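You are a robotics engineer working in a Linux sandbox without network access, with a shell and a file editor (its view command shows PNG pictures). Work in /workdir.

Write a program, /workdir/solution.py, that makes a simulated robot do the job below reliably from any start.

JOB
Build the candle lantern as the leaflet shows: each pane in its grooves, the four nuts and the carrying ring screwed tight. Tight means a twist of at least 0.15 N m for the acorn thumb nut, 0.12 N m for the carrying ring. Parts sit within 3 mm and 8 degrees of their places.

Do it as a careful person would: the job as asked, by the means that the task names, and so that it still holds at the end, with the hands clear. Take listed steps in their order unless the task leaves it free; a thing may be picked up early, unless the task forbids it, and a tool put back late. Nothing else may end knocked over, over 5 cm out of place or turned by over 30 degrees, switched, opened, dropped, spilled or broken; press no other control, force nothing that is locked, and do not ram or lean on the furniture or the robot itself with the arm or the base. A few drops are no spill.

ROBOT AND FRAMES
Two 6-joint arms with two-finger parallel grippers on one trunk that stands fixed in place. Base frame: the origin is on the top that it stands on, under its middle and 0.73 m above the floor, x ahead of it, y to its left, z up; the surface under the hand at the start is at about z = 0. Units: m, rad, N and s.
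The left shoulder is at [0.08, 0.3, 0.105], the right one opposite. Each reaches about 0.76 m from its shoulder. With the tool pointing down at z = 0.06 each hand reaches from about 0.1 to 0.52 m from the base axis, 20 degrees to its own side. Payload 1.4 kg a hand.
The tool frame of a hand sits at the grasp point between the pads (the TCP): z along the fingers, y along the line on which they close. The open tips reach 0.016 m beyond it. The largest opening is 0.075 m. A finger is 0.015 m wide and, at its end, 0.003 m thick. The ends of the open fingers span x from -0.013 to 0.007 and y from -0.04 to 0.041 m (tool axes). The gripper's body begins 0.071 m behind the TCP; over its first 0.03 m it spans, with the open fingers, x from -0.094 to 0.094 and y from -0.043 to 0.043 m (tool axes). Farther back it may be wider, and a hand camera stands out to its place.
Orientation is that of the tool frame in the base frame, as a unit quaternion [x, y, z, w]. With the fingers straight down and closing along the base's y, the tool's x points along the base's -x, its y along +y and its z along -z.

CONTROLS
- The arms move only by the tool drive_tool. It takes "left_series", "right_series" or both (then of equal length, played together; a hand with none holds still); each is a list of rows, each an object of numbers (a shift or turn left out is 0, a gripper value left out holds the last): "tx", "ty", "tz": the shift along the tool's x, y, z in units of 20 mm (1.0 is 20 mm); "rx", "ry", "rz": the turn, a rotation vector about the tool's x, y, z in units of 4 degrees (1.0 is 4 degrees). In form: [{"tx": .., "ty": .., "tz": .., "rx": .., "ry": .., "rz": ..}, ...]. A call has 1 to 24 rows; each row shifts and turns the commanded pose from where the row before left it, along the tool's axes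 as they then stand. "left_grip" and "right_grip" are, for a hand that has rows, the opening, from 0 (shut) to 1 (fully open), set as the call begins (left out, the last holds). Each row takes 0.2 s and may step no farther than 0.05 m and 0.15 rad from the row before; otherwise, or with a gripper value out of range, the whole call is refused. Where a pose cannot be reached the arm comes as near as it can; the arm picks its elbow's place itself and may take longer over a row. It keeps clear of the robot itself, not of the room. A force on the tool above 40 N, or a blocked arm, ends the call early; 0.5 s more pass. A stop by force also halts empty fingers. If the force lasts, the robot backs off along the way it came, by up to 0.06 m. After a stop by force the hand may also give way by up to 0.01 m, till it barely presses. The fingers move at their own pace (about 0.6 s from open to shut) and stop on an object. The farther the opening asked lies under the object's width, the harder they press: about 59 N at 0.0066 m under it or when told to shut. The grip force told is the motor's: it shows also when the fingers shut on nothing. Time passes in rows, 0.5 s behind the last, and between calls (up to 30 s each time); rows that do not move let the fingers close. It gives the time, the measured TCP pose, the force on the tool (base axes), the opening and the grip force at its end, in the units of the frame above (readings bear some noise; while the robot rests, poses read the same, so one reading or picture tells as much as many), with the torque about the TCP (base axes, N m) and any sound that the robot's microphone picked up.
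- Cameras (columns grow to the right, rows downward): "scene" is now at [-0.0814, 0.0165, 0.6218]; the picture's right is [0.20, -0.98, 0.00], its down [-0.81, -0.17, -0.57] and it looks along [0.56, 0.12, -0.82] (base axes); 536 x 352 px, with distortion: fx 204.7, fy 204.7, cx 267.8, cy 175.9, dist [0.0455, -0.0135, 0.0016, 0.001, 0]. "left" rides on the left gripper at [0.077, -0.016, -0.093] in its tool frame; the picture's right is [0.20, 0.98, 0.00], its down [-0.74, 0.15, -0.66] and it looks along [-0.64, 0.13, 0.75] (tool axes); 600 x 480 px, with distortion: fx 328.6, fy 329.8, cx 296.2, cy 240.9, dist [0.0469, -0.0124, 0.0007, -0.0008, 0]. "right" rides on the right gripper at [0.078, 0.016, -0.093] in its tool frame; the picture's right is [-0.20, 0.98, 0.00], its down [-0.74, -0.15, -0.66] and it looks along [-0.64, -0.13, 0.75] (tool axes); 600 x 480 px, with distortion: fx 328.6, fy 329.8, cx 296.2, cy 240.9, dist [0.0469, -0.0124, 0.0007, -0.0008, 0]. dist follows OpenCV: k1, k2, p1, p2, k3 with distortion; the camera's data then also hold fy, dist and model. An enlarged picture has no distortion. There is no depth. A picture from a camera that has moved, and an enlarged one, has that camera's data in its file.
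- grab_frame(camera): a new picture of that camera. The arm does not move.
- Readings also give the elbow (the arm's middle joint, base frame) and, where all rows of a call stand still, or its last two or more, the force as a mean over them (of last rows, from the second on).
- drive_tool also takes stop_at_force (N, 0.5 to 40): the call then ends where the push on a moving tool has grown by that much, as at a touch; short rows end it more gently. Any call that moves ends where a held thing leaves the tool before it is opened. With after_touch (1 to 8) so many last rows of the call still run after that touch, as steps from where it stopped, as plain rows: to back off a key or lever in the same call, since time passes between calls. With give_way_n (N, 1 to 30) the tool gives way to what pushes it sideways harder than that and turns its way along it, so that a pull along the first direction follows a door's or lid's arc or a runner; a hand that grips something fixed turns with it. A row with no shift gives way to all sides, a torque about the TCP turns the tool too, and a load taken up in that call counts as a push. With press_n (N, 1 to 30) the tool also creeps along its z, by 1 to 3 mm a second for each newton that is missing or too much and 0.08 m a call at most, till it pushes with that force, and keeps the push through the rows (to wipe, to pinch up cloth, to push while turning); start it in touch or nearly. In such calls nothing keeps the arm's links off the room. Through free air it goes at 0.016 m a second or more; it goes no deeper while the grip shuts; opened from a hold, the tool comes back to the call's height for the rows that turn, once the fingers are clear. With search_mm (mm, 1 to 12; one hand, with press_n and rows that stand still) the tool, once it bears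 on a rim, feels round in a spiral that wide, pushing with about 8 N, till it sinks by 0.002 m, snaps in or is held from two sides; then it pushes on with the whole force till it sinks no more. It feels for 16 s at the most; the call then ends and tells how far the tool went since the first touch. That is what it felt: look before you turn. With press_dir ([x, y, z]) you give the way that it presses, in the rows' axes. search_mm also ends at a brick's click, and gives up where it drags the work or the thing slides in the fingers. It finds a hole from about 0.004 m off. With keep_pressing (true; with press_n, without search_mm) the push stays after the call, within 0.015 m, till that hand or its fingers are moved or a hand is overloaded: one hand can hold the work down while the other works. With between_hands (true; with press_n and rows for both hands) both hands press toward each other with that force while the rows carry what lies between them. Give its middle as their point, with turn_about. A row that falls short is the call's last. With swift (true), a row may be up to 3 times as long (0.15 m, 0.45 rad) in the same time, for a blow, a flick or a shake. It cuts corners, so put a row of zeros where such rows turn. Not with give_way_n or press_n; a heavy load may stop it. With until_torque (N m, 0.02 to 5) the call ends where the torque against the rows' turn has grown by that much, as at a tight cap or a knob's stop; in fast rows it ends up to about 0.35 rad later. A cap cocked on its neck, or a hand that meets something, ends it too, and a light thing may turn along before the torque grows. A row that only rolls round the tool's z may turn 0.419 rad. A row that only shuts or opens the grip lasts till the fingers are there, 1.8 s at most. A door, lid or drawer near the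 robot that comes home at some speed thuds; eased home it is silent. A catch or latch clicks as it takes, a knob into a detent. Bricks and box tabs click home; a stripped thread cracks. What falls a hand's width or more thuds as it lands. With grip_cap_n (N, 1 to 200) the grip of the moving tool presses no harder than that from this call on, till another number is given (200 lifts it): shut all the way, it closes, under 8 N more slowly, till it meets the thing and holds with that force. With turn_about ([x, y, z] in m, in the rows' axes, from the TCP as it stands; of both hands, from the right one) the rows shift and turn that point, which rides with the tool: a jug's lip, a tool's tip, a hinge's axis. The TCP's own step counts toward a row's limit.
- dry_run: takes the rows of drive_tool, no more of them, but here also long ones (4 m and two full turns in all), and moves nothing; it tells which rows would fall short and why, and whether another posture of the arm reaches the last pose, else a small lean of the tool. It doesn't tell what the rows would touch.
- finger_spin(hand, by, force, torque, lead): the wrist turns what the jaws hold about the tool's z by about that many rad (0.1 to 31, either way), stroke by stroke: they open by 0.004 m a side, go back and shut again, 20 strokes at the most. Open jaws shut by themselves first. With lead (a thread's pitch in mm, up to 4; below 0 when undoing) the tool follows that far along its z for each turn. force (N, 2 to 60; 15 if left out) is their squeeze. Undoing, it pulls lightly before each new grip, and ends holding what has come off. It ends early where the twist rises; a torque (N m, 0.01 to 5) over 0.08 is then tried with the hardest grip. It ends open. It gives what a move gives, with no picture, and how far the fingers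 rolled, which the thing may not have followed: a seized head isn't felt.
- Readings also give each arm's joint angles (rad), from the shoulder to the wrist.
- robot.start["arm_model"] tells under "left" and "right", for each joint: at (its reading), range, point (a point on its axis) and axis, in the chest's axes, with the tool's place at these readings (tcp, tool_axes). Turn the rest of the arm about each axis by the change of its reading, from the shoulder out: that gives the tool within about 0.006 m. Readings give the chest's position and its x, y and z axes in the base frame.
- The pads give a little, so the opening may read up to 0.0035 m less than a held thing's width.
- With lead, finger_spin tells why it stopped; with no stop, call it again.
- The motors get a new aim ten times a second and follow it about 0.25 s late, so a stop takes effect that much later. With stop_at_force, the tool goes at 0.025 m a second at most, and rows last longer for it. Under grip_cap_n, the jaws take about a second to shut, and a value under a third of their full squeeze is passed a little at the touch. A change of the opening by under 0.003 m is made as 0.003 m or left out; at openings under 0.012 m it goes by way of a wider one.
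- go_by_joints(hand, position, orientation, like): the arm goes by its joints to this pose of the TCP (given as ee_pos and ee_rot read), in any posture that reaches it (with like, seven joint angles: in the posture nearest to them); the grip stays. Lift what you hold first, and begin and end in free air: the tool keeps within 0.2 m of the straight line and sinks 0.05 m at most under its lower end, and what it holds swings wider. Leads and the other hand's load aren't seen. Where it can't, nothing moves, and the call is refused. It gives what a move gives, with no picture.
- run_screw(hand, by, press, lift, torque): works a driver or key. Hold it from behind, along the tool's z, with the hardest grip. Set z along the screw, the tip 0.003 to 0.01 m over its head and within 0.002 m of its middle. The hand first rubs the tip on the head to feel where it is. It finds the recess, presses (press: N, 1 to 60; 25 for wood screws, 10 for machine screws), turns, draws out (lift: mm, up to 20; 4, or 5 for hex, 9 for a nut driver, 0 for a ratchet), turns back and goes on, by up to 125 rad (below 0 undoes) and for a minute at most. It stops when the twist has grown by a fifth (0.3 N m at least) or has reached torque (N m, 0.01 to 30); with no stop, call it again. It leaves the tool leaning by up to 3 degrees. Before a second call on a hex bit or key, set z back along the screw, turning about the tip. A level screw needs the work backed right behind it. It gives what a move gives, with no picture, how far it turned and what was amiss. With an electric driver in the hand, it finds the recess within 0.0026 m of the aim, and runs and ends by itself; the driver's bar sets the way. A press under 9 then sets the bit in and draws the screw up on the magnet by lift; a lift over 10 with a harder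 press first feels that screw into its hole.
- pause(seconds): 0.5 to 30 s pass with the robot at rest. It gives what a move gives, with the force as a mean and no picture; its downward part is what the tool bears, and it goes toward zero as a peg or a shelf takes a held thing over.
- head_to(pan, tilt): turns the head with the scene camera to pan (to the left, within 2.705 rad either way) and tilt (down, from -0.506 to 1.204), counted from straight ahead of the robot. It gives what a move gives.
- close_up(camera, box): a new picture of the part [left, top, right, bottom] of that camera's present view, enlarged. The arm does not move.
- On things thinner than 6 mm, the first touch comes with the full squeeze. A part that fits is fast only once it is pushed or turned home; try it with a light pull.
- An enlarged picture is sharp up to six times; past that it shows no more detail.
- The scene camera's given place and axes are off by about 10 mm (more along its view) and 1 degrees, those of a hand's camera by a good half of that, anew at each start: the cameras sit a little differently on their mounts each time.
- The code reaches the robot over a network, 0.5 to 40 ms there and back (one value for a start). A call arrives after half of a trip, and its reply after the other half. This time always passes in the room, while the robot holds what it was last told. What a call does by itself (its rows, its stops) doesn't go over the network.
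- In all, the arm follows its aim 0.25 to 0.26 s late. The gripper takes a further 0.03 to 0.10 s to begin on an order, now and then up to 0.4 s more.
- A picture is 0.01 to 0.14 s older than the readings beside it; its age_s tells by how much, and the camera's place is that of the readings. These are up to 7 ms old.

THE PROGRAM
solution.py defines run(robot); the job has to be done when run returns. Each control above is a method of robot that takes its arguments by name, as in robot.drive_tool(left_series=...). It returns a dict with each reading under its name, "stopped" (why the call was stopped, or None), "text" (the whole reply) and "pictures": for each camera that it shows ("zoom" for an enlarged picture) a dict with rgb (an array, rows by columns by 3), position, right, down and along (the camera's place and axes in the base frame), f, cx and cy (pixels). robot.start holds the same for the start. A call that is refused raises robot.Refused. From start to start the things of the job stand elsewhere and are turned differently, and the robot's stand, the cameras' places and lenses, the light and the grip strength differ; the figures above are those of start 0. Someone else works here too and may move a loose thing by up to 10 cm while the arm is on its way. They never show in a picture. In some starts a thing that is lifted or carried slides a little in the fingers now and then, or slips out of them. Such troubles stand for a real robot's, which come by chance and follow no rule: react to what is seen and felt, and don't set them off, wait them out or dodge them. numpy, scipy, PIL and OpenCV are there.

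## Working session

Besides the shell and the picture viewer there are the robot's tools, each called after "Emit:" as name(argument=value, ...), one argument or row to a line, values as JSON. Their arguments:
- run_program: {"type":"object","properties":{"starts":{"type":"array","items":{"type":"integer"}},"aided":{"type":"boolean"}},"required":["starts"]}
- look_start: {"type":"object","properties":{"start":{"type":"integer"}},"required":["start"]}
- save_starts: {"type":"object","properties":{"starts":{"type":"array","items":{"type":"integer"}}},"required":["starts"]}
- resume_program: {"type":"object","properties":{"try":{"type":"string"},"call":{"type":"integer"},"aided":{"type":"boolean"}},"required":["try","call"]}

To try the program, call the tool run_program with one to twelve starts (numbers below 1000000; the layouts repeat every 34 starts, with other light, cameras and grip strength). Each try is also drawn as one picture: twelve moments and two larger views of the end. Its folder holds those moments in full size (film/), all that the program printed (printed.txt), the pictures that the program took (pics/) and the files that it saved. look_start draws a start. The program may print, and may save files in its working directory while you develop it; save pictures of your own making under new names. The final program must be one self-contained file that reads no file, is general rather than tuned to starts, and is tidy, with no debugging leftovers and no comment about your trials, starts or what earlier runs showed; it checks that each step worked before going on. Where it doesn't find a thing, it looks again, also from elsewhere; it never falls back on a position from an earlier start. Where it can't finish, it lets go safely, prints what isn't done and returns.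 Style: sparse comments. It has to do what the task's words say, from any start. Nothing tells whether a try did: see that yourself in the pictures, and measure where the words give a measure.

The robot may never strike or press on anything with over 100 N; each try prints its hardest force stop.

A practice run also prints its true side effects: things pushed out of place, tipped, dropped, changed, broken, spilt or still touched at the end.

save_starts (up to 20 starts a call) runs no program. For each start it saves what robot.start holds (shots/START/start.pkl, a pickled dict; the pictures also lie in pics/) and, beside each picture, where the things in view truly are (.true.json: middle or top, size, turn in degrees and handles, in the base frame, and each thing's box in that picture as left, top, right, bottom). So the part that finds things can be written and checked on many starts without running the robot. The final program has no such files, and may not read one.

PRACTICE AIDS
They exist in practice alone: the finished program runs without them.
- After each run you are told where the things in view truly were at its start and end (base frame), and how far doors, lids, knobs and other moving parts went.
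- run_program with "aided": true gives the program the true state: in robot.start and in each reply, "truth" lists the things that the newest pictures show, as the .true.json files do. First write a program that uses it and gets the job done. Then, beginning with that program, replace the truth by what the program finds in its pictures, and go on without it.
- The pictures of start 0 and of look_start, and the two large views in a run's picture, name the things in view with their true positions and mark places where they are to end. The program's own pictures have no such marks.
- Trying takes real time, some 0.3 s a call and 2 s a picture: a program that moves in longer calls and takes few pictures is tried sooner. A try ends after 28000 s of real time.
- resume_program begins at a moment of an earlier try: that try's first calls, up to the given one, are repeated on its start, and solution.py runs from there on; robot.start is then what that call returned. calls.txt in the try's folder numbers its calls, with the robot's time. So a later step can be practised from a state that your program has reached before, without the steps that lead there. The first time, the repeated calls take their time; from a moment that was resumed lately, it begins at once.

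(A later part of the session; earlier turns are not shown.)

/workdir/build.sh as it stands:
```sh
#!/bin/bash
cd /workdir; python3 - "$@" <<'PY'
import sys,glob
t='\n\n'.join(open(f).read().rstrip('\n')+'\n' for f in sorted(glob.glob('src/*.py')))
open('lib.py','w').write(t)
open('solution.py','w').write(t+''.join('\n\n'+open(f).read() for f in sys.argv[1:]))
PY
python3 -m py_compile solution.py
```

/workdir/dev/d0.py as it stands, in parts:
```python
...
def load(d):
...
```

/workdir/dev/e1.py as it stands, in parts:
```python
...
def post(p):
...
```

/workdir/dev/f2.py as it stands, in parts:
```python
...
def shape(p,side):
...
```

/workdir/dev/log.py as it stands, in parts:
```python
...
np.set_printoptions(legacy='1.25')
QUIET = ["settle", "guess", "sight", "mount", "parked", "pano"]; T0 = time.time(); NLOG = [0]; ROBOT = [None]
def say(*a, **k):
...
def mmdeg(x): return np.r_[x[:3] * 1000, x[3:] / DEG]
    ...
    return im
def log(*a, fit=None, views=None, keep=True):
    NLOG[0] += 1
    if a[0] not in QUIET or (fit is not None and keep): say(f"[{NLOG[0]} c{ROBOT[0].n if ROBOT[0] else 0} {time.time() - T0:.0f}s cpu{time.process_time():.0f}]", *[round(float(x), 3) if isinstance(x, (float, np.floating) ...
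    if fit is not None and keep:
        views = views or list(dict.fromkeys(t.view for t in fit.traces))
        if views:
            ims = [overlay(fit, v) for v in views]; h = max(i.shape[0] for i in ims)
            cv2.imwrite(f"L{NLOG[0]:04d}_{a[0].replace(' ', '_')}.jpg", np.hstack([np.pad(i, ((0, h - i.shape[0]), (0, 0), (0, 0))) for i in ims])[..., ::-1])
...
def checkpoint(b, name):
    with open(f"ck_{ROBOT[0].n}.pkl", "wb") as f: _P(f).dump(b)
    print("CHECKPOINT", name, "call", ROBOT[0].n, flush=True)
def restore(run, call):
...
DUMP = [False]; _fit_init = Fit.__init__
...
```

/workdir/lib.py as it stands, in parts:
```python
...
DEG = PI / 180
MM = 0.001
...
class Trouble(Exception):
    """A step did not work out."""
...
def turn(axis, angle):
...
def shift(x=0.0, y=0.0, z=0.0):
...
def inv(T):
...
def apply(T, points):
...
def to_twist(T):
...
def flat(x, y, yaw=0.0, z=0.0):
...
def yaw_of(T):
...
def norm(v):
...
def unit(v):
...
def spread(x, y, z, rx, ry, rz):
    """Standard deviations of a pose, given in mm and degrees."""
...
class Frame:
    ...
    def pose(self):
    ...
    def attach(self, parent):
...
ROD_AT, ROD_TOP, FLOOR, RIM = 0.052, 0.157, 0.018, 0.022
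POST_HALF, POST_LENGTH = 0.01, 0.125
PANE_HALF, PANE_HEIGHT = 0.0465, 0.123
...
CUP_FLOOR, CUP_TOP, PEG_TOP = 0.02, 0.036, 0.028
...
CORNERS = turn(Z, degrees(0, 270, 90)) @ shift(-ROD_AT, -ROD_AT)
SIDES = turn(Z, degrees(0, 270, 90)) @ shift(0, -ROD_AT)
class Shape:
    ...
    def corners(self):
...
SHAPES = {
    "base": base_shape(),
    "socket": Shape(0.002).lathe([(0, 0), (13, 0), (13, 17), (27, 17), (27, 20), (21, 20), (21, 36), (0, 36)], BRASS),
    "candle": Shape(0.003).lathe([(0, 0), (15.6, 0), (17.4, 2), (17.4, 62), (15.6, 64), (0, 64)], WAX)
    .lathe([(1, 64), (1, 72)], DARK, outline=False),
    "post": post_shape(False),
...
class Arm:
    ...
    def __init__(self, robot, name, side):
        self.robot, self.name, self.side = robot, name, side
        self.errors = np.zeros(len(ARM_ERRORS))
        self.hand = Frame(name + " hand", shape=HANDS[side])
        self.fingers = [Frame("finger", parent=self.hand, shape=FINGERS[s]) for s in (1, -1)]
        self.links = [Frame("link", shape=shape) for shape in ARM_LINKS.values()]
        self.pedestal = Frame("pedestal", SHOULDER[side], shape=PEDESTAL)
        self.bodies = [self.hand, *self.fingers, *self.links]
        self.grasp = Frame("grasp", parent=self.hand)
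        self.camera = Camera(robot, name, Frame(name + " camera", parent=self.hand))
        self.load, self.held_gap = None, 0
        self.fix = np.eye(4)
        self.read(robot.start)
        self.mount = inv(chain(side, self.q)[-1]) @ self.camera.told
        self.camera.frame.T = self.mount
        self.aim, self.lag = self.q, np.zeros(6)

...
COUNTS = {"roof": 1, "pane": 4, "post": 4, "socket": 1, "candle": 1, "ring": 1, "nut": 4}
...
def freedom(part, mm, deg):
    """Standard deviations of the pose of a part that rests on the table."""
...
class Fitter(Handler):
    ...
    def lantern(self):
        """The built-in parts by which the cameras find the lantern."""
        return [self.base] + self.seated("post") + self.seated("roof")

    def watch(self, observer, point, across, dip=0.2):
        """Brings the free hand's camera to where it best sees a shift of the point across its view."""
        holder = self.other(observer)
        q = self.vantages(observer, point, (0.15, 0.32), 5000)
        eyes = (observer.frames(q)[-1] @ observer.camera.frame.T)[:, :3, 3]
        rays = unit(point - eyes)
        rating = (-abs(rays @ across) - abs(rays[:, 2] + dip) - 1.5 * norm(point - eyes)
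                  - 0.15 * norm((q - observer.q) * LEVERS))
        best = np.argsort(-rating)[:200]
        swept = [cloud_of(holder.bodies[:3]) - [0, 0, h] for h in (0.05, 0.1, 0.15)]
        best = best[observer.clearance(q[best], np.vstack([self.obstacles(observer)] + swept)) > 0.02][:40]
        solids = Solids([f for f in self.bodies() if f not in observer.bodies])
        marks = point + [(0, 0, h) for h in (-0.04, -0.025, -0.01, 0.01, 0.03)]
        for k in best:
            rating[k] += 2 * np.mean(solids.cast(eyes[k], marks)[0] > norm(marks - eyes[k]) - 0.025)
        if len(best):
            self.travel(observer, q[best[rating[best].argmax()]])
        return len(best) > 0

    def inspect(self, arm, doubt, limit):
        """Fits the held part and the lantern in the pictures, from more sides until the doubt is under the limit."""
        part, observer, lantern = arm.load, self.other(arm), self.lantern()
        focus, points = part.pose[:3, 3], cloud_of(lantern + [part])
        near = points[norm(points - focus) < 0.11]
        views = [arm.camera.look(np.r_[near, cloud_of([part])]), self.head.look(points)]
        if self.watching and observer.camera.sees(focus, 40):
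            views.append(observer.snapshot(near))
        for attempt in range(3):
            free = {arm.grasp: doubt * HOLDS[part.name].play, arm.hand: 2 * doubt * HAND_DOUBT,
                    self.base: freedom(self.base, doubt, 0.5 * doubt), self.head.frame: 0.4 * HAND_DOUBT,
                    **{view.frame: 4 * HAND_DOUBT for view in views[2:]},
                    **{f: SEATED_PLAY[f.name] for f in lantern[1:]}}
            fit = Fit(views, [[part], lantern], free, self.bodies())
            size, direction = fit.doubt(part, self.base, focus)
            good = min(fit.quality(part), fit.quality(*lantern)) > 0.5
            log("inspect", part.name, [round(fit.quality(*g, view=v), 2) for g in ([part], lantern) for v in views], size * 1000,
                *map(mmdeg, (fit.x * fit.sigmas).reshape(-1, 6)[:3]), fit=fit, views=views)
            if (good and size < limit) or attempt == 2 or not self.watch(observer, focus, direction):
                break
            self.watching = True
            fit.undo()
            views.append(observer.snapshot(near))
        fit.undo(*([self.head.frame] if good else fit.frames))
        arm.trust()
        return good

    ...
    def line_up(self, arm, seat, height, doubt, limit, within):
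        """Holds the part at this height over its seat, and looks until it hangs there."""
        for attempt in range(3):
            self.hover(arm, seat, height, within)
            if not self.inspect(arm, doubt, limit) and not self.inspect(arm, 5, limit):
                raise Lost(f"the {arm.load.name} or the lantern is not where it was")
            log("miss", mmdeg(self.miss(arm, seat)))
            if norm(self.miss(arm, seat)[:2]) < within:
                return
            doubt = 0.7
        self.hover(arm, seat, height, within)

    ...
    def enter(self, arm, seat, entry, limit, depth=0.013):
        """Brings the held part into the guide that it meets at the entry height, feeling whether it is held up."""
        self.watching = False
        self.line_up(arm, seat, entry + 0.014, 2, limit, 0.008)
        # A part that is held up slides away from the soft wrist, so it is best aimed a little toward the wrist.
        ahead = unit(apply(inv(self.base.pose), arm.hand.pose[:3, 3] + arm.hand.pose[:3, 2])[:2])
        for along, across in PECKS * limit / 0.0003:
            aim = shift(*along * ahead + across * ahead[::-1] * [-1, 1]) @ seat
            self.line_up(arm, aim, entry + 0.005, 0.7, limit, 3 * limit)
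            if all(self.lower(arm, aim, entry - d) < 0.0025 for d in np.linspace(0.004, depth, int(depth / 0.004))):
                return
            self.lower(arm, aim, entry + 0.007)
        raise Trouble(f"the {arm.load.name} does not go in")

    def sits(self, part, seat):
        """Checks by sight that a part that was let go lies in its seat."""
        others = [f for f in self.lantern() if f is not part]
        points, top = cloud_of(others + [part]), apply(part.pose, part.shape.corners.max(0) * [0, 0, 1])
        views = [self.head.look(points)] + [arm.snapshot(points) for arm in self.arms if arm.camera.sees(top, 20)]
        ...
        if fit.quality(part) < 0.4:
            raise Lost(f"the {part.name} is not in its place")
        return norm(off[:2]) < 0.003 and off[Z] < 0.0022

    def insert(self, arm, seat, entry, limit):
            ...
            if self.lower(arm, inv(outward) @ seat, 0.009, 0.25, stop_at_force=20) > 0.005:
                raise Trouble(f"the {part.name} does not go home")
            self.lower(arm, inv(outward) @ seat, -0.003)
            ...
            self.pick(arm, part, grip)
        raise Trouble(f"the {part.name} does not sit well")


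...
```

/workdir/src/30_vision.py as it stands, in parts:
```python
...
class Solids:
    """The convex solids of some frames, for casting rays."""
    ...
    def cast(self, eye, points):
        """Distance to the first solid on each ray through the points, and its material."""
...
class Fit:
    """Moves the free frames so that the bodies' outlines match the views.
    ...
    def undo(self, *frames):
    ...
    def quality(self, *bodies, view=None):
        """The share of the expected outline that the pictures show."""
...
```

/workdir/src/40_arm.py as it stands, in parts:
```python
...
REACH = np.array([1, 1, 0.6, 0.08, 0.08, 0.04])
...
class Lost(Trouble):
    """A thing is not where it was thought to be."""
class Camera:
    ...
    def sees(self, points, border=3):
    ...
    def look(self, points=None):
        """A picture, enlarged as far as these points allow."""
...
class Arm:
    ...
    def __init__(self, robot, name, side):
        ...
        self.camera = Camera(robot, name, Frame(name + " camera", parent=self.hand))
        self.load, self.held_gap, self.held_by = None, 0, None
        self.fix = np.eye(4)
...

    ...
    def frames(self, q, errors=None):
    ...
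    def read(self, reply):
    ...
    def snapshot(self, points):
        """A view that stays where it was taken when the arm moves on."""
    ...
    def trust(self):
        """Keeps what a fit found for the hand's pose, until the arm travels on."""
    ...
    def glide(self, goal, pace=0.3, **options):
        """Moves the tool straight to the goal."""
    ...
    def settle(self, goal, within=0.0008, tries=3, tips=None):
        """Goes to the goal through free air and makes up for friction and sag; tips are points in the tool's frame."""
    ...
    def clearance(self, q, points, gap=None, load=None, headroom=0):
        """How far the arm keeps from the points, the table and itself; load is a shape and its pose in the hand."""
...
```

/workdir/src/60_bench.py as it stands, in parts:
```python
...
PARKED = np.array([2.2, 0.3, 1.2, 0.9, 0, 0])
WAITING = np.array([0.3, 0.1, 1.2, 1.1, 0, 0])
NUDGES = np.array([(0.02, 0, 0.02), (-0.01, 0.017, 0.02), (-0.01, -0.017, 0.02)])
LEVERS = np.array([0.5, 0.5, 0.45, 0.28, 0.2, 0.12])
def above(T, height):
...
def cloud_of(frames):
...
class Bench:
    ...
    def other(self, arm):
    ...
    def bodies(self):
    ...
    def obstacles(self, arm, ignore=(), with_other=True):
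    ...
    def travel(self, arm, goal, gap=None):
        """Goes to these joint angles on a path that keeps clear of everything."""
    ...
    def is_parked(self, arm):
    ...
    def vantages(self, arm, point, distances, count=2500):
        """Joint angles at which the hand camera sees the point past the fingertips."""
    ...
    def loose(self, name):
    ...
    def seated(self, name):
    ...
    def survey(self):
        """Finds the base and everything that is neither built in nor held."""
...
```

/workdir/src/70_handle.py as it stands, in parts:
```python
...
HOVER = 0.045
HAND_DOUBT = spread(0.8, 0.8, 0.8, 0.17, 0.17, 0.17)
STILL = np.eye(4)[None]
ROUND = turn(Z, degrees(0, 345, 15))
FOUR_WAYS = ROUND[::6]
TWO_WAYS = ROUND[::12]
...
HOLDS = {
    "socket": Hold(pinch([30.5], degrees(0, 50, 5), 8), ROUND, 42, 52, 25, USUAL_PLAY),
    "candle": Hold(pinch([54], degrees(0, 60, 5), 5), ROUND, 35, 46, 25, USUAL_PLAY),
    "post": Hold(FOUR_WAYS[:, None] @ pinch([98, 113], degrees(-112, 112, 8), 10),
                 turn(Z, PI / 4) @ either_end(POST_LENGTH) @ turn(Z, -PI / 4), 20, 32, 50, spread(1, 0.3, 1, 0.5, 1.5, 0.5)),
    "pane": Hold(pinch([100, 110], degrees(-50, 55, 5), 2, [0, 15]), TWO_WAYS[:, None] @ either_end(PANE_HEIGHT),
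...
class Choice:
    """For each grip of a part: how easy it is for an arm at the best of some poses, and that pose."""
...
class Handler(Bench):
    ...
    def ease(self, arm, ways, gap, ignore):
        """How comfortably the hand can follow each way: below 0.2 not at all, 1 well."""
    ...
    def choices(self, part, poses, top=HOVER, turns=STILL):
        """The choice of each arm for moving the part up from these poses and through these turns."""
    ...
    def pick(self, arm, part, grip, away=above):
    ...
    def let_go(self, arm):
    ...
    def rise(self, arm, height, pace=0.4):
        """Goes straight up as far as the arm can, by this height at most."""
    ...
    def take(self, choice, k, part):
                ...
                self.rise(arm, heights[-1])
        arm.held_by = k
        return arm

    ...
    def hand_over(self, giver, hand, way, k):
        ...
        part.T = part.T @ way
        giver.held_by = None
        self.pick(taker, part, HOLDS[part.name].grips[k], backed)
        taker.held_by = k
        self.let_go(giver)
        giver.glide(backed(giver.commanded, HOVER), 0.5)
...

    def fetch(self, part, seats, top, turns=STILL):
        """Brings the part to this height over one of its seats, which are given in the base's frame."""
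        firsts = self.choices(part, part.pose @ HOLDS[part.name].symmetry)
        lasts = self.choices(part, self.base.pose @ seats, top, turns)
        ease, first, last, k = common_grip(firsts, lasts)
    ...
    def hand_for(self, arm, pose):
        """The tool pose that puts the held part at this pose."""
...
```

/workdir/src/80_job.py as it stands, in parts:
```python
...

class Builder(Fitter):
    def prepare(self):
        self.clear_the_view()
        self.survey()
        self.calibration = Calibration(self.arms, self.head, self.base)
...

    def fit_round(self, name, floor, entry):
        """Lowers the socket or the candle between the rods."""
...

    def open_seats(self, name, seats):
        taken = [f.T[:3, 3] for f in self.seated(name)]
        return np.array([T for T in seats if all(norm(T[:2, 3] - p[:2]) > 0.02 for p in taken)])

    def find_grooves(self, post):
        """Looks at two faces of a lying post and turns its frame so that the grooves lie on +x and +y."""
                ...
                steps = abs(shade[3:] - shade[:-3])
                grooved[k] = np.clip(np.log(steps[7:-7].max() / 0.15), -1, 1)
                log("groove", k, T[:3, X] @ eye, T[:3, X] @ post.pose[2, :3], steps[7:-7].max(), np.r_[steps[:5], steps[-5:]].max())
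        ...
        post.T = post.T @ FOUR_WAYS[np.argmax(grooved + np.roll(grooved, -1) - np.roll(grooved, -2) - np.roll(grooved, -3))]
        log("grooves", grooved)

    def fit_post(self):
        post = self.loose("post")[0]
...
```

```bash
cd /workdir && python3 - <<'EOF'
p='src/40_arm.py'; s=open(p).read()
s=s.replace("self.load, self.held_gap, self.held_by = None, 0, None","self.load, self.held_gap = None, 0")
open(p,'w').write(s)
p='src/60_bench.py'; s=open(p).read()
s=s.replace("WAITING = np.array([0.3, 0.1, 1.2, 1.1, 0, 0])","WAITING = np.array([0.2, -0.1, 1.3, 1.3, 0, 0])")
open(p,'w').write(s)
p='src/70_handle.py'; s=open(p).read()
s=s.replace("        arm.held_by = k\n","").replace("        taker.held_by = k\n","").replace("        giver.held_by = None\n","")
old=s[s.index('    def fetch(self'):s.index('        lasts = self.choices(part, self.base')]
new='''    def beginnings(self, part):
        """The choice of each arm for picking the part up; a part that is in hand stays as it is."""
        hold = HOLDS[part.name]
        if part.parent not in [arm.grasp for arm in self.arms]:
            return self.choices(part, part.pose @ hold.symmetry)
        off = norm(to_twist(part.parent.T @ part.T @ hold.symmetry[:, None] @ hold.grips) * REACH)
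        way = off.min(1).argmin()
        part.T = part.T @ hold.symmetry[way]
        return [Choice(arm, 1.0 * (off[[way]] == off.min()) * (arm.load is part), STILL) for arm in self.arms]

    def fetch(self, part, seats, top, turns=STILL):
        """Brings the part to this height over one of its seats, which are given in the base's frame."""
        firsts = self.beginnings(part)
'''
s=s.replace(old,new)
open(p,'w').write(s)
EOF
cat > src/75_fit.py <<'EOF'
# ------------------------------------------------------------ fitting parts

# How far built-in parts can lie from their places.
SEATED_PLAY = {"post": spread(0.5, 0.5, 0.1, 0.3, 0.3, 3), "roof": spread(0.5, 0.5, 0.3, 0.1, 0.1, 0.4)}
# The points of a part that have to meet their guides, where that is not just its middle.
GUIDED = {"pane": np.array([(-PANE_HALF, 0, 0), (PANE_HALF, 0, 0)]), "roof": CORNERS[:, :3, 3]}
# Where to aim in each try, along and across the tool's heading: a part that is held up slides away from the wrist.
PECKS = MM * np.array([(-0.8, 0), (-1, 0), (-1, 0.8), (-1, -0.8), (-2, 0), (0.3, 0), (-1, 1.6), (-1, -1.6), (-3, 0), (1.3, 0)])


def guided(part):
    return GUIDED.get(part.name, np.zeros((1, 3)))


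class Fitter(Handler):
    """Lines held parts up by sight and lowers them into their seats. Places are poses in the base's frame."""

    def lantern(self):
        """The built-in parts by which the cameras find the lantern."""
        return [self.base] + self.seated("post") + self.seated("roof")

    def watch(self, observer, point, across, dip=0.2):
        """Brings the free hand's camera to where it best sees a shift of the point across its view."""
        holder = self.other(observer)
        q = self.vantages(observer, point, (0.15, 0.32), 5000)
        eyes = (observer.frames(q)[-1] @ observer.camera.frame.T)[:, :3, 3]
        rays = unit(point - eyes)
        rating = (-abs(rays @ across) - abs(rays[:, 2] + dip) - 1.5 * norm(point - eyes)
                  - 0.15 * norm((q - observer.q) * LEVERS))
        best = np.argsort(-rating)[:200]
        swept = [cloud_of(holder.bodies[:3]) - [0, 0, h] for h in (0.05, 0.1, 0.15)]
        best = best[observer.clearance(q[best], np.vstack([self.obstacles(observer)] + swept)) > 0.02][:40]
        solids = Solids([f for f in self.bodies() if f not in observer.bodies])
        marks = point + [(0, 0, h) for h in (-0.04, -0.025, -0.01, 0.01, 0.03)]
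        for k in best:
            rating[k] += 2 * np.mean(solids.cast(eyes[k], marks)[0] > norm(marks - eyes[k]) - 0.025)
        if len(best):
            self.travel(observer, q[best[rating[best].argmax()]])
        return len(best) > 0

    def inspect(self, arm, doubt, limit):
        """Fits the held part and the lantern in the pictures, from more sides until the doubt is under the limit."""
        part, observer, lantern = arm.load, self.other(arm), self.lantern()
        focus, points = part.pose[:3, 3], cloud_of(lantern + [part])
        near = points[norm(points - focus) < 0.11]
        views = [arm.camera.look(np.r_[near, cloud_of([part])]), self.head.look(points)]
        if self.watching and observer.camera.sees(focus, 40):
            views.append(observer.snapshot(near))
        for attempt in range(3):
            free = {arm.grasp: doubt * HOLDS[part.name].play, arm.hand: 2 * doubt * HAND_DOUBT,
                    self.base: freedom(self.base, doubt, 0.5 * doubt), self.head.frame: 0.4 * HAND_DOUBT,
                    **{view.frame: 4 * HAND_DOUBT for view in views[2:]},
                    **{f: SEATED_PLAY[f.name] for f in lantern[1:]}}
            fit = Fit(views, [[part], lantern], free, self.bodies())
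            size, direction = max((fit.doubt(part, self.base, p) for p in apply(part.pose, guided(part))), key=lambda d: d[0])
            good = min(fit.quality(part), fit.quality(*lantern)) > 0.5
            log("inspect", part.name, [round(fit.quality(*g, view=v), 2) for g in ([part], lantern) for v in views], size * 1000,
                *map(mmdeg, (fit.x * fit.sigmas).reshape(-1, 6)[:3]), fit=fit, views=views)
            if (good and size < limit) or attempt == 2 or not self.watch(observer, focus, direction):
                break
            self.watching = True
            fit.undo()
            views.append(observer.snapshot(near))
        fit.undo(*([self.head.frame] if good else fit.frames))
        arm.trust()
        return good

    def miss(self, arm, place):
        """How far the held part's guided points lie from where they belong: sideways and upward."""
        off = apply(inv(self.base.pose) @ arm.load.pose, guided(arm.load)) - apply(place, guided(arm.load))
        log("miss", mmdeg(to_twist(inv(self.base.pose @ place) @ arm.load.pose)), arm.force)
        return norm(off[:, :2]).max(), off[:, Z].max()

    def look_again(self, arm, doubt, limit):
        if not self.inspect(arm, doubt, limit) and not self.inspect(arm, 5, limit):
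            raise Lost(f"the {arm.load.name} or the lantern is not where it was")

    def line_up(self, arm, place, doubt, limit, within):
        """Holds the part at this place in free air, and looks until it hangs there."""
        for attempt in range(3):
            self.hover(arm, place, within)
            self.look_again(arm, doubt, limit)
            if self.miss(arm, place)[0] < within:
                return
            doubt = 0.7
        self.hover(arm, place, within)

    def hover(self, arm, place, within):
        tips = apply(arm.grasp.T @ arm.load.T, guided(arm.load))
        arm.settle(self.hand_for(arm, self.base.pose @ place), 0.8 * within, 5, tips)

    def lower(self, arm, place, pace=0.1, **options):
        """Moves the part to this place; tells how far it stays off."""
        arm.glide(self.hand_for(arm, self.base.pose @ place), pace, **options)
        sideways, upward = self.miss(arm, place)
        return max(0.7 * sideways, upward)

    def heading(self, arm):
        return unit((inv(self.base.pose) @ arm.hand.pose)[:3, Z] * [1, 1, 0])

    def enter(self, arm, seat, entry, limit):
        """Brings the held part into the guide that it meets at the entry height, feeling whether it is held up."""
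        self.line_up(arm, above(seat, entry + 0.014), 2, limit, 0.008)
        ahead, depth = self.heading(arm), min(0.013, entry - 0.002)
        for along, across in PECKS * limit / 0.0003:
            aim = shift(*along * ahead + across * np.cross([0, 0, 1], ahead)) @ above(seat, entry)
            self.line_up(arm, above(aim, 0.005), 0.7, limit, 3 * limit)
            log("peck", along * 1000, across * 1000)
            if all(self.lower(arm, above(aim, -d)) < 0.0025 for d in np.linspace(0.004, depth, int(depth / 0.004))):
                return
            self.lower(arm, above(aim, 0.007))
        raise Trouble(f"the {arm.load.name} does not go in")

    def grooves_at(self, seat):
        """The pane's seat as the two posts really stand, and half the distance between the grooves' floors."""
        marks = np.vstack([apply(inv(seat) @ f.T, [(0.0075, 0, POST_LENGTH), (0, 0.0075, POST_LENGTH)]) for f in self.seated("post")])
        nominal = np.array([(-1, 0), (1, 0)]) * (ROD_AT - 0.0075)
        a, b = nominal + np.clip(marks[cdist(nominal, marks[:, :2]).argmin(1), :2] - nominal, -0.0015, 0.0015)
        return seat @ flat(*(a + b) / 2, np.arctan2(*(b - a)[::-1])), norm(b - a) / 2 + 0.0025

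    def enter_grooves(self, arm, seat, entry, limit):
        """Dips the pane's corner next to the wrist into its groove, leans on that and brings the other corner in."""
        side = np.copysign(1, self.heading(arm) @ seat[:3, X])
        self.line_up(arm, above(seat, ROD_TOP + 0.012 - FLOOR), 2, limit, 0.002)
        for across in MM * np.array([0, 0, 0.8, -0.8, 1.5, -1.5]):
            slot, room = self.grooves_at(seat)
            log("slot", mmdeg(to_twist(inv(seat) @ slot)), room * 1000, side, across * 1000)
            way = [slot @ shift(side * (gap * MM - room), across, entry + height * MM) @ turn(Y, -side * lean * DEG) @ shift(side * PANE_HALF)
                   for gap, height, lean in ((1.5, 5, 5), (1.5, -4, 5), (-1, -5.5, 5), (-1, -13, 4), (0.3, -15, 0))]
            self.line_up(arm, way[0], 0.7, limit, 3 * limit)
            if all(self.lower(arm, place) < 0.003 for place in way[1:]):
                self.look_again(arm, 1.5, 2 * limit)
                if max(self.miss(arm, way[-1])) < 0.004:
                    return slot
            self.lower(arm, above(way[0], 0.003))
        raise Trouble("the pane does not go in")

    def sits(self, part, seat):
        """Checks by sight that a part that was let go lies in its seat."""
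        others = [f for f in self.lantern() if f is not part]
        points, top = cloud_of(others + [part]), apply(part.pose, part.shape.corners.max(0) * [0, 0, 1])
        views = [self.head.look(points)] + [arm.snapshot(points) for arm in self.arms if arm.camera.sees(top, 20)]
        free = {part: spread(1, 1, 2.5, 0.5, 0.5, 2), self.base: freedom(self.base, 1, 0.5), self.head.frame: 0.4 * HAND_DOUBT,
                **{view.frame: 4 * HAND_DOUBT for view in views[1:]}, **{f: SEATED_PLAY[f.name] for f in others[1:]}}
        fit = Fit(views, [[part], others], free, self.bodies())
        fit.undo(self.head.frame)
        off = to_twist(inv(seat) @ part.T)
        log("sits", part.name, fit.quality(part), mmdeg(off), fit=fit, views=views)
        if fit.quality(part) < 0.4:
            part.attach(None)
            raise Lost(f"the {part.name} is not in its place")
        return norm(off[:2]) < 0.003 and off[Z] < 0.0022

    def put_home(self, arm, seat):
        """Lowers a part that is in its guides into its seat, lets go, and tries again while it does not sit well."""
        part = arm.load
        # A post has to pass inside the base's rim, and then leaves the panes most room when pushed against it.
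        outward = shift(*0.0025 * unit(seat[:3, 3] * [1, 1, 0]) * (part.name == "post"))
        for attempt in range(3):
            if self.miss(arm, seat)[1] > 0.012 and self.lower(arm, above(inv(outward) @ seat, 0.009), 0.25, stop_at_force=20) > 0.005:
                raise Trouble(f"the {part.name} does not go home")
            self.lower(arm, above(inv(outward) @ seat, -0.003))
            self.lower(arm, above(outward @ seat, -0.001))
            part.attach(self.base)
            part.T, grip = seat, inv(part.pose) @ arm.hand.pose
            self.let_go(arm)
            self.rise(arm, HOVER)
            if self.sits(part, seat):
                return
            self.pick(arm, part, grip)
        raise Trouble(f"the {part.name} does not sit well")
EOF
python3 - <<'EOF'
p='/workdir/src/80_job.py'; s=open(p).read()
a=s.index('    def fit_round('); b=s.index('    def open_seats(')
s=s[:a]+s[b:]
s=s[:s.index('    def fit_post(')]
s=s.replace("np.clip(np.log(steps[7:-7].max() / 0.15), -1, 1)","np.clip(np.log(steps[7:-7].max() / 0.25), -1, 1)")
s=s.replace('''        log("grooves", grooved)
''','''        post.shape = SHAPES["grooved post"]
        log("grooves", grooved)
''')
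s=s.replace('''    def open_seats(self, name, seats):
        taken = [f.T[:3, 3] for f in self.seated(name)]
        return np.array([T for T in seats if all(norm(T[:2, 3] - p[:2]) > 0.02 for p in taken)])
''','''    def open_seats(self, name):
        taken = [f.T[:3, 3] for f in self.seated(name)]
        return np.array([T for T in SEATS[name][0].reshape(-1, 4, 4) if all(norm(T[:2, 3] - p[:2]) > 0.02 for p in taken)])

    def next_part(self, name):
        parts = [arm.load for arm in self.arms if arm.load] or self.loose(name)
        if not parts:
            raise Lost(f"no {name} is to be seen")
        return max(parts, key=lambda part: max(c.ease.max() for c in self.beginnings(part)) + 0.3 * self.rng.random())
''')
s=s.replace('''class Builder(Fitter):''','''EAVES = FLOOR + POST_LENGTH
# In the leaflet's order: a part's seats, the height at which it meets its guide, and how well it has to be seen there.
SEATS = {"socket": (above(ROUND, FLOOR), PEG_TOP, 0.0004),
         "candle": (above(ROUND, FLOOR + CUP_FLOOR), FLOOR + CUP_TOP, 0.0004),
         "post": (above(CORNERS, FLOOR), ROD_TOP, 0.0003),
         "pane": (above(SIDES[:, None] @ TWO_WAYS, FLOOR), EAVES, 0.0003),
         "roof": (above(FOUR_WAYS, EAVES), ROD_TOP, 0.0003)}


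class Builder(Fitter):''')
s+='''    def build_in(self, name):
        part, seats, (_, entry, limit) = self.next_part(name), self.open_seats(name), SEATS[name]
        if part.shape is SHAPES["post"]:
            self.find_grooves(part)
        floor = seats[0, 2, 3]
        top = max(ROD_TOP, entry) + 0.014 - floor
        arm, seat = self.fetch(part, seats, top)
        self.watching = False
        if name == "pane":
            seat = self.enter_grooves(arm, seat, entry - floor, limit)
        else:
            if entry < ROD_TOP:
                self.line_up(arm, above(seat, top), 2, 0.001, 0.004)
            self.enter(arm, seat, entry - floor, limit)
        self.put_home(arm, seat)
        if entry < EAVES:
            self.rise(arm, top - HOVER)

    def recover(self):
        """Gets the hands clear and looks at everything anew."""
        for arm in self.arms:
            lowest = cloud_of(arm.fingers + [arm.load] * bool(arm.load))[:, Z].min()
            if lowest < ROD_TOP + 0.02 and arm.hand.pose[2, Z] < -0.4 and not self.is_parked(arm):
                self.rise(arm, ROD_TOP + 0.02 - lowest, 0.25)
        self.survey()

    def build(self, name):
        """Builds in all parts of one kind."""
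        troubles = 0
        while len(self.seated(name)) < COUNTS[name]:
            try:
                if self.unsure:
                    self.recover()
                self.unsure = False
                self.build_in(name)
                log("done", name, done=self)
            except Trouble as trouble:
                log("TROUBLE", trouble)
                self.unsure, troubles = True, troubles + 1
                if troubles > 4 + COUNTS[name]:
                    raise
'''
s=s.replace('''class Builder(Fitter):
''','''class Builder(Fitter):
    unsure = False

''')
open(p,'w').write(s)
p='/workdir/dev/log.py'; s=open(p).read()
s=s.replace("def log(*a, fit=None, views=None, keep=True):\n","def log(*a, fit=None, views=None, keep=True, done=None):\n    if done: checkpoint(done, a[1])\n    if a[0] == 'TROUBLE':\n        print(*a, ROBOT[0].n); BAD[0] -= 1\n        if BAD[0] < 0: say(*a); raise SystemError('too many')\n")
s=s.replace("ROBOT = [None]","ROBOT = [None]; BAD = [2]")
s=s.replace('''print("CHECKPOINT", name, "call", ROBOT[0].n, flush=True)''','''print(name, ROBOT[0].n, end="; ", flush=True)''')
open(p,'w').write(s)
EOF
cat > dev/r3.py <<'EOF'
@guarded
def run(robot):
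    DUMP[0] = False
    b = Builder(robot); b.prepare()
    log("calibrated", b.misses, b.base.T[:2, 3], yaw_of(b.base.T) / DEG)
    checkpoint(b, "prepared"); DUMP[0] = True
    for name in SEATS: b.build(name)
EOF
./build.sh dev/log.py dev/r3.py
```

```text
(no output)
```

Emit:
run_program(
  starts=[1,10],
)

```text
start 1: the program crashed; ended at 512 s after 338 calls; force stops 0; side effects: none; picture: runs/033_start1/film.png
truly, at the start (base frame, m): lantern base middle [0.298, 0.041, 0.079], turned -86.0 degrees; candle socket middle [0.222, -0.115, 0.018], turned -46.0 degrees; wax candle middle [0.244, 0.173, 0.032], turned -178.0 degrees; grooved corner post middle [0.298, 0.248, 0.01], turned -73.0 degrees; amber pane middle [0.319, -0.286, 0.067], turned -86.0 degrees; grooved corner post middle [0.342, 0.315, 0.01], turned -92.0 degrees; amber pane middle [0.361, -0.283, 0.067], turned -86.0 degrees; grooved corner post middle [0.307, 0.363, 0.01], turned -94.0 degrees; amber pane middle [0.397, -0.281, 0.067], turned -86.0 degrees; grooved corner post middle [0.398, 0.422, 0.01], turned -107.0 degrees; amber pane middle [0.439, -0.278, 0.067], turned -86.0 degrees; lantern roof middle [0.464, 0.191, 0.037], turned -96.0 degrees; acorn thumb nut middle [0.068, -0.085, 0.015], turned -36.0 degrees; acorn thumb nut middle [0.358, -0.099, 0.015], turned -114.0 degrees; acorn thumb nut middle [0.1, 0.069, 0.015], turned -8.0 degrees; acorn thumb nut middle [0.29, -0.152, 0.015], turned -69.0 degrees
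truly, at the end (base frame, m): lantern base middle [0.298, 0.041, 0.079], turned -86.0 degrees; candle socket middle [0.298, 0.041, 0.036], turned -11.0 degrees; wax candle middle [0.298, 0.041, 0.07], turned -137.0 degrees; grooved corner post middle [0.29, 0.242, 0.01], turned -74.0 degrees; amber pane middle [0.319, -0.286, 0.067], turned -86.0 degrees; grooved corner post middle [0.353, -0.006, 0.081], turned -175.0 degrees; amber pane middle [0.361, -0.283, 0.067], turned -86.0 degrees; grooved corner post middle [0.243, 0.089, 0.081], turned 3.0 degrees; amber pane middle [0.397, -0.281, 0.067], turned -86.0 degrees; amber pane middle [0.439, -0.278, 0.067], turned -86.0 degrees; lantern roof middle [0.464, 0.191, 0.037], turned -96.0 degrees; acorn thumb nut middle [0.068, -0.085, 0.015], turned -36.0 degrees; acorn thumb nut middle [0.358, -0.099, 0.015], turned -114.0 degrees; acorn thumb nut middle [0.1, 0.069, 0.015], turned -8.0 degrees; acorn thumb nut middle [0.29, -0.152, 0.015], turned -69.0 degrees; carrying ring middle [0.414, -0.109, 0.029], turned -122.0 degrees
prepared 58; socket 85; candle 112; post 167; TROUBLE the post slipped out of the fingers 181
post 242; post 294; TROUBLE the fingers missed the post 311
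TROUBLE the fingers missed the post 338
Traceback (most recent call last):
  File "solution.py", line 1939, in build
    self.build_in(name)
    ~~~~~~~~~~~~~^^^^^^
  File "solution.py", line 1911, in build_in
    arm, seat = self.fetch(part, seats, top)
                ~~~~~~~~~~^^^^^^^^^^^^^^^^^^
  File "solution.py", line 1662, in fetch
    arm = self.take(first, k, part)
  File "solution.py", line 1568, in take
    self.pick(arm, part, HOLDS[part.name].grips[k])
    ~~~~~~~~~^^^^^^^^^^^^^^^^^^^^^^^^^^^^^^^^^^^^^^
  File "solution.py", line 1540, in pick
    raise Lost(f"the fingers missed the {part.name}")
<run_path>.Lost: the fingers missed the post

During handling of the above exception, another exception occurred:

Traceback (most recent call last):
  File "solution.py", line 2010, in run
    try: f(Spy(robot))
         ~^^^^^^^^^^^^
  File "solution.py", line 2030, in run
    for name in SEATS: b.build(name)
                       ~~~~~~~^^^^^^
  File "solution.py", line 1942, in build
    log("TROUBLE", trouble)
    ~~~^^^^^^^^^^^^^^^^^^^^
  File "solution.py", line 1965, in log
    if BAD[0] < 0: say(*a); raise SystemError('too many')
                            ^^^^^^^^^^^^^^^^^^^^^^^^^^^^^
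SystemError: too many

During handling of the above exception, another exception occurred:

Traceback (most recent call last):
  File "solution.py", line 2011, in run
    except Exception: print(''.join(l for l in traceback.format_exc().splitlines(True) if l.strip()[0] not in '~^')[-500:])
                            ~~~~~~~^^^^^^^^^^^^^^^^^^^^^^^^^^^^^^^^^^^^^^^^^^^^^^^^^^^^^^^^^^^^^^^^^^^^^^^^^^^^^^^^
  File "solution.py", line 2011, in <genexpr>
    except Exception: print(''.join(l for l in traceback.format_exc().splitlines(True) if l.strip()[0] not in '~^')[-500:])
                                                                                          ~~~~~~~~~^^^
IndexError: string index out of range

start 10: the program ran to its end; ended at 893 s after 681 calls; force stops 0; side effects: none; picture: runs/033_start10/film.png
truly, at the start (base frame, m): lantern base middle [0.268, -0.002, 0.079], turned -8.0 degrees; candle socket middle [0.192, 0.197, 0.018], turned -44.0 degrees; wax candle middle [0.294, -0.186, 0.032], turned -51.0 degrees; grooved corner post middle [0.424, 0.173, 0.01], turned -105.0 degrees; amber pane middle [0.39, -0.264, 0.067], turned -129.0 degrees; grooved corner post middle [0.338, 0.228, 0.01], turned -93.0 degrees; amber pane middle [0.427, -0.294, 0.067], turned -129.0 degrees; grooved corner post middle [0.277, 0.311, 0.01], turned -91.0 degrees; amber pane middle [0.455, -0.317, 0.067], turned -129.0 degrees; grooved corner post middle [0.231, 0.391, 0.01], turned -121.0 degrees; amber pane middle [0.488, -0.343, 0.067], turned -129.0 degrees; lantern roof middle [0.442, 0.009, 0.037], turned -169.0 degrees; acorn thumb nut middle [0.501, -0.128, 0.015], turned -146.0 degrees; acorn thumb nut middle [0.23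, -0.118, 0.015], turned -79.0 degrees; acorn thumb nut middle [0.555, -0.136, 0.015], turned 123.0 degrees; acorn thumb nut middle [0.351, -0.111, 0.015], turned 69.0 degrees
truly, at the end (base frame, m): lantern base middle [0.267, -0.002, 0.079], turned -8.0 degrees; amber pane middle [0.216, 0.006, 0.08], turned -98.0 degrees; grooved corner post middle [0.223, 0.057, 0.081], turned -9.0 degrees; amber pane middle [0.261, -0.053, 0.08], turned 172.0 degrees; grooved corner post middle [0.312, -0.061, 0.081], turned 82.0 degrees; grooved corner post middle [0.209, -0.046, 0.081], turned -10.0 degrees; lantern roof middle [0.267, -0.002, 0.18], turned 172.0 degrees; acorn thumb nut middle [0.501, -0.128, 0.015], turned -146.0 degrees; acorn thumb nut middle [0.23, -0.118, 0.015], turned -79.0 degrees; acorn thumb nut middle [0.555, -0.136, 0.015], turned 123.0 degrees; acorn thumb nut middle [0.351, -0.111, 0.015], turned 69.0 degrees; carrying ring middle [0.41, -0.121, 0.029], turned 103.0 degrees; pane rack middle [0.441, -0.305, 0.015], turned -129.0 degrees
prepared 59; socket 85; candle 114; TROUBLE the post does not sit well 198
post 234; post 290; post 346; post 410; pane 445; pane 502; pane 564; pane 643; roof 681;
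```

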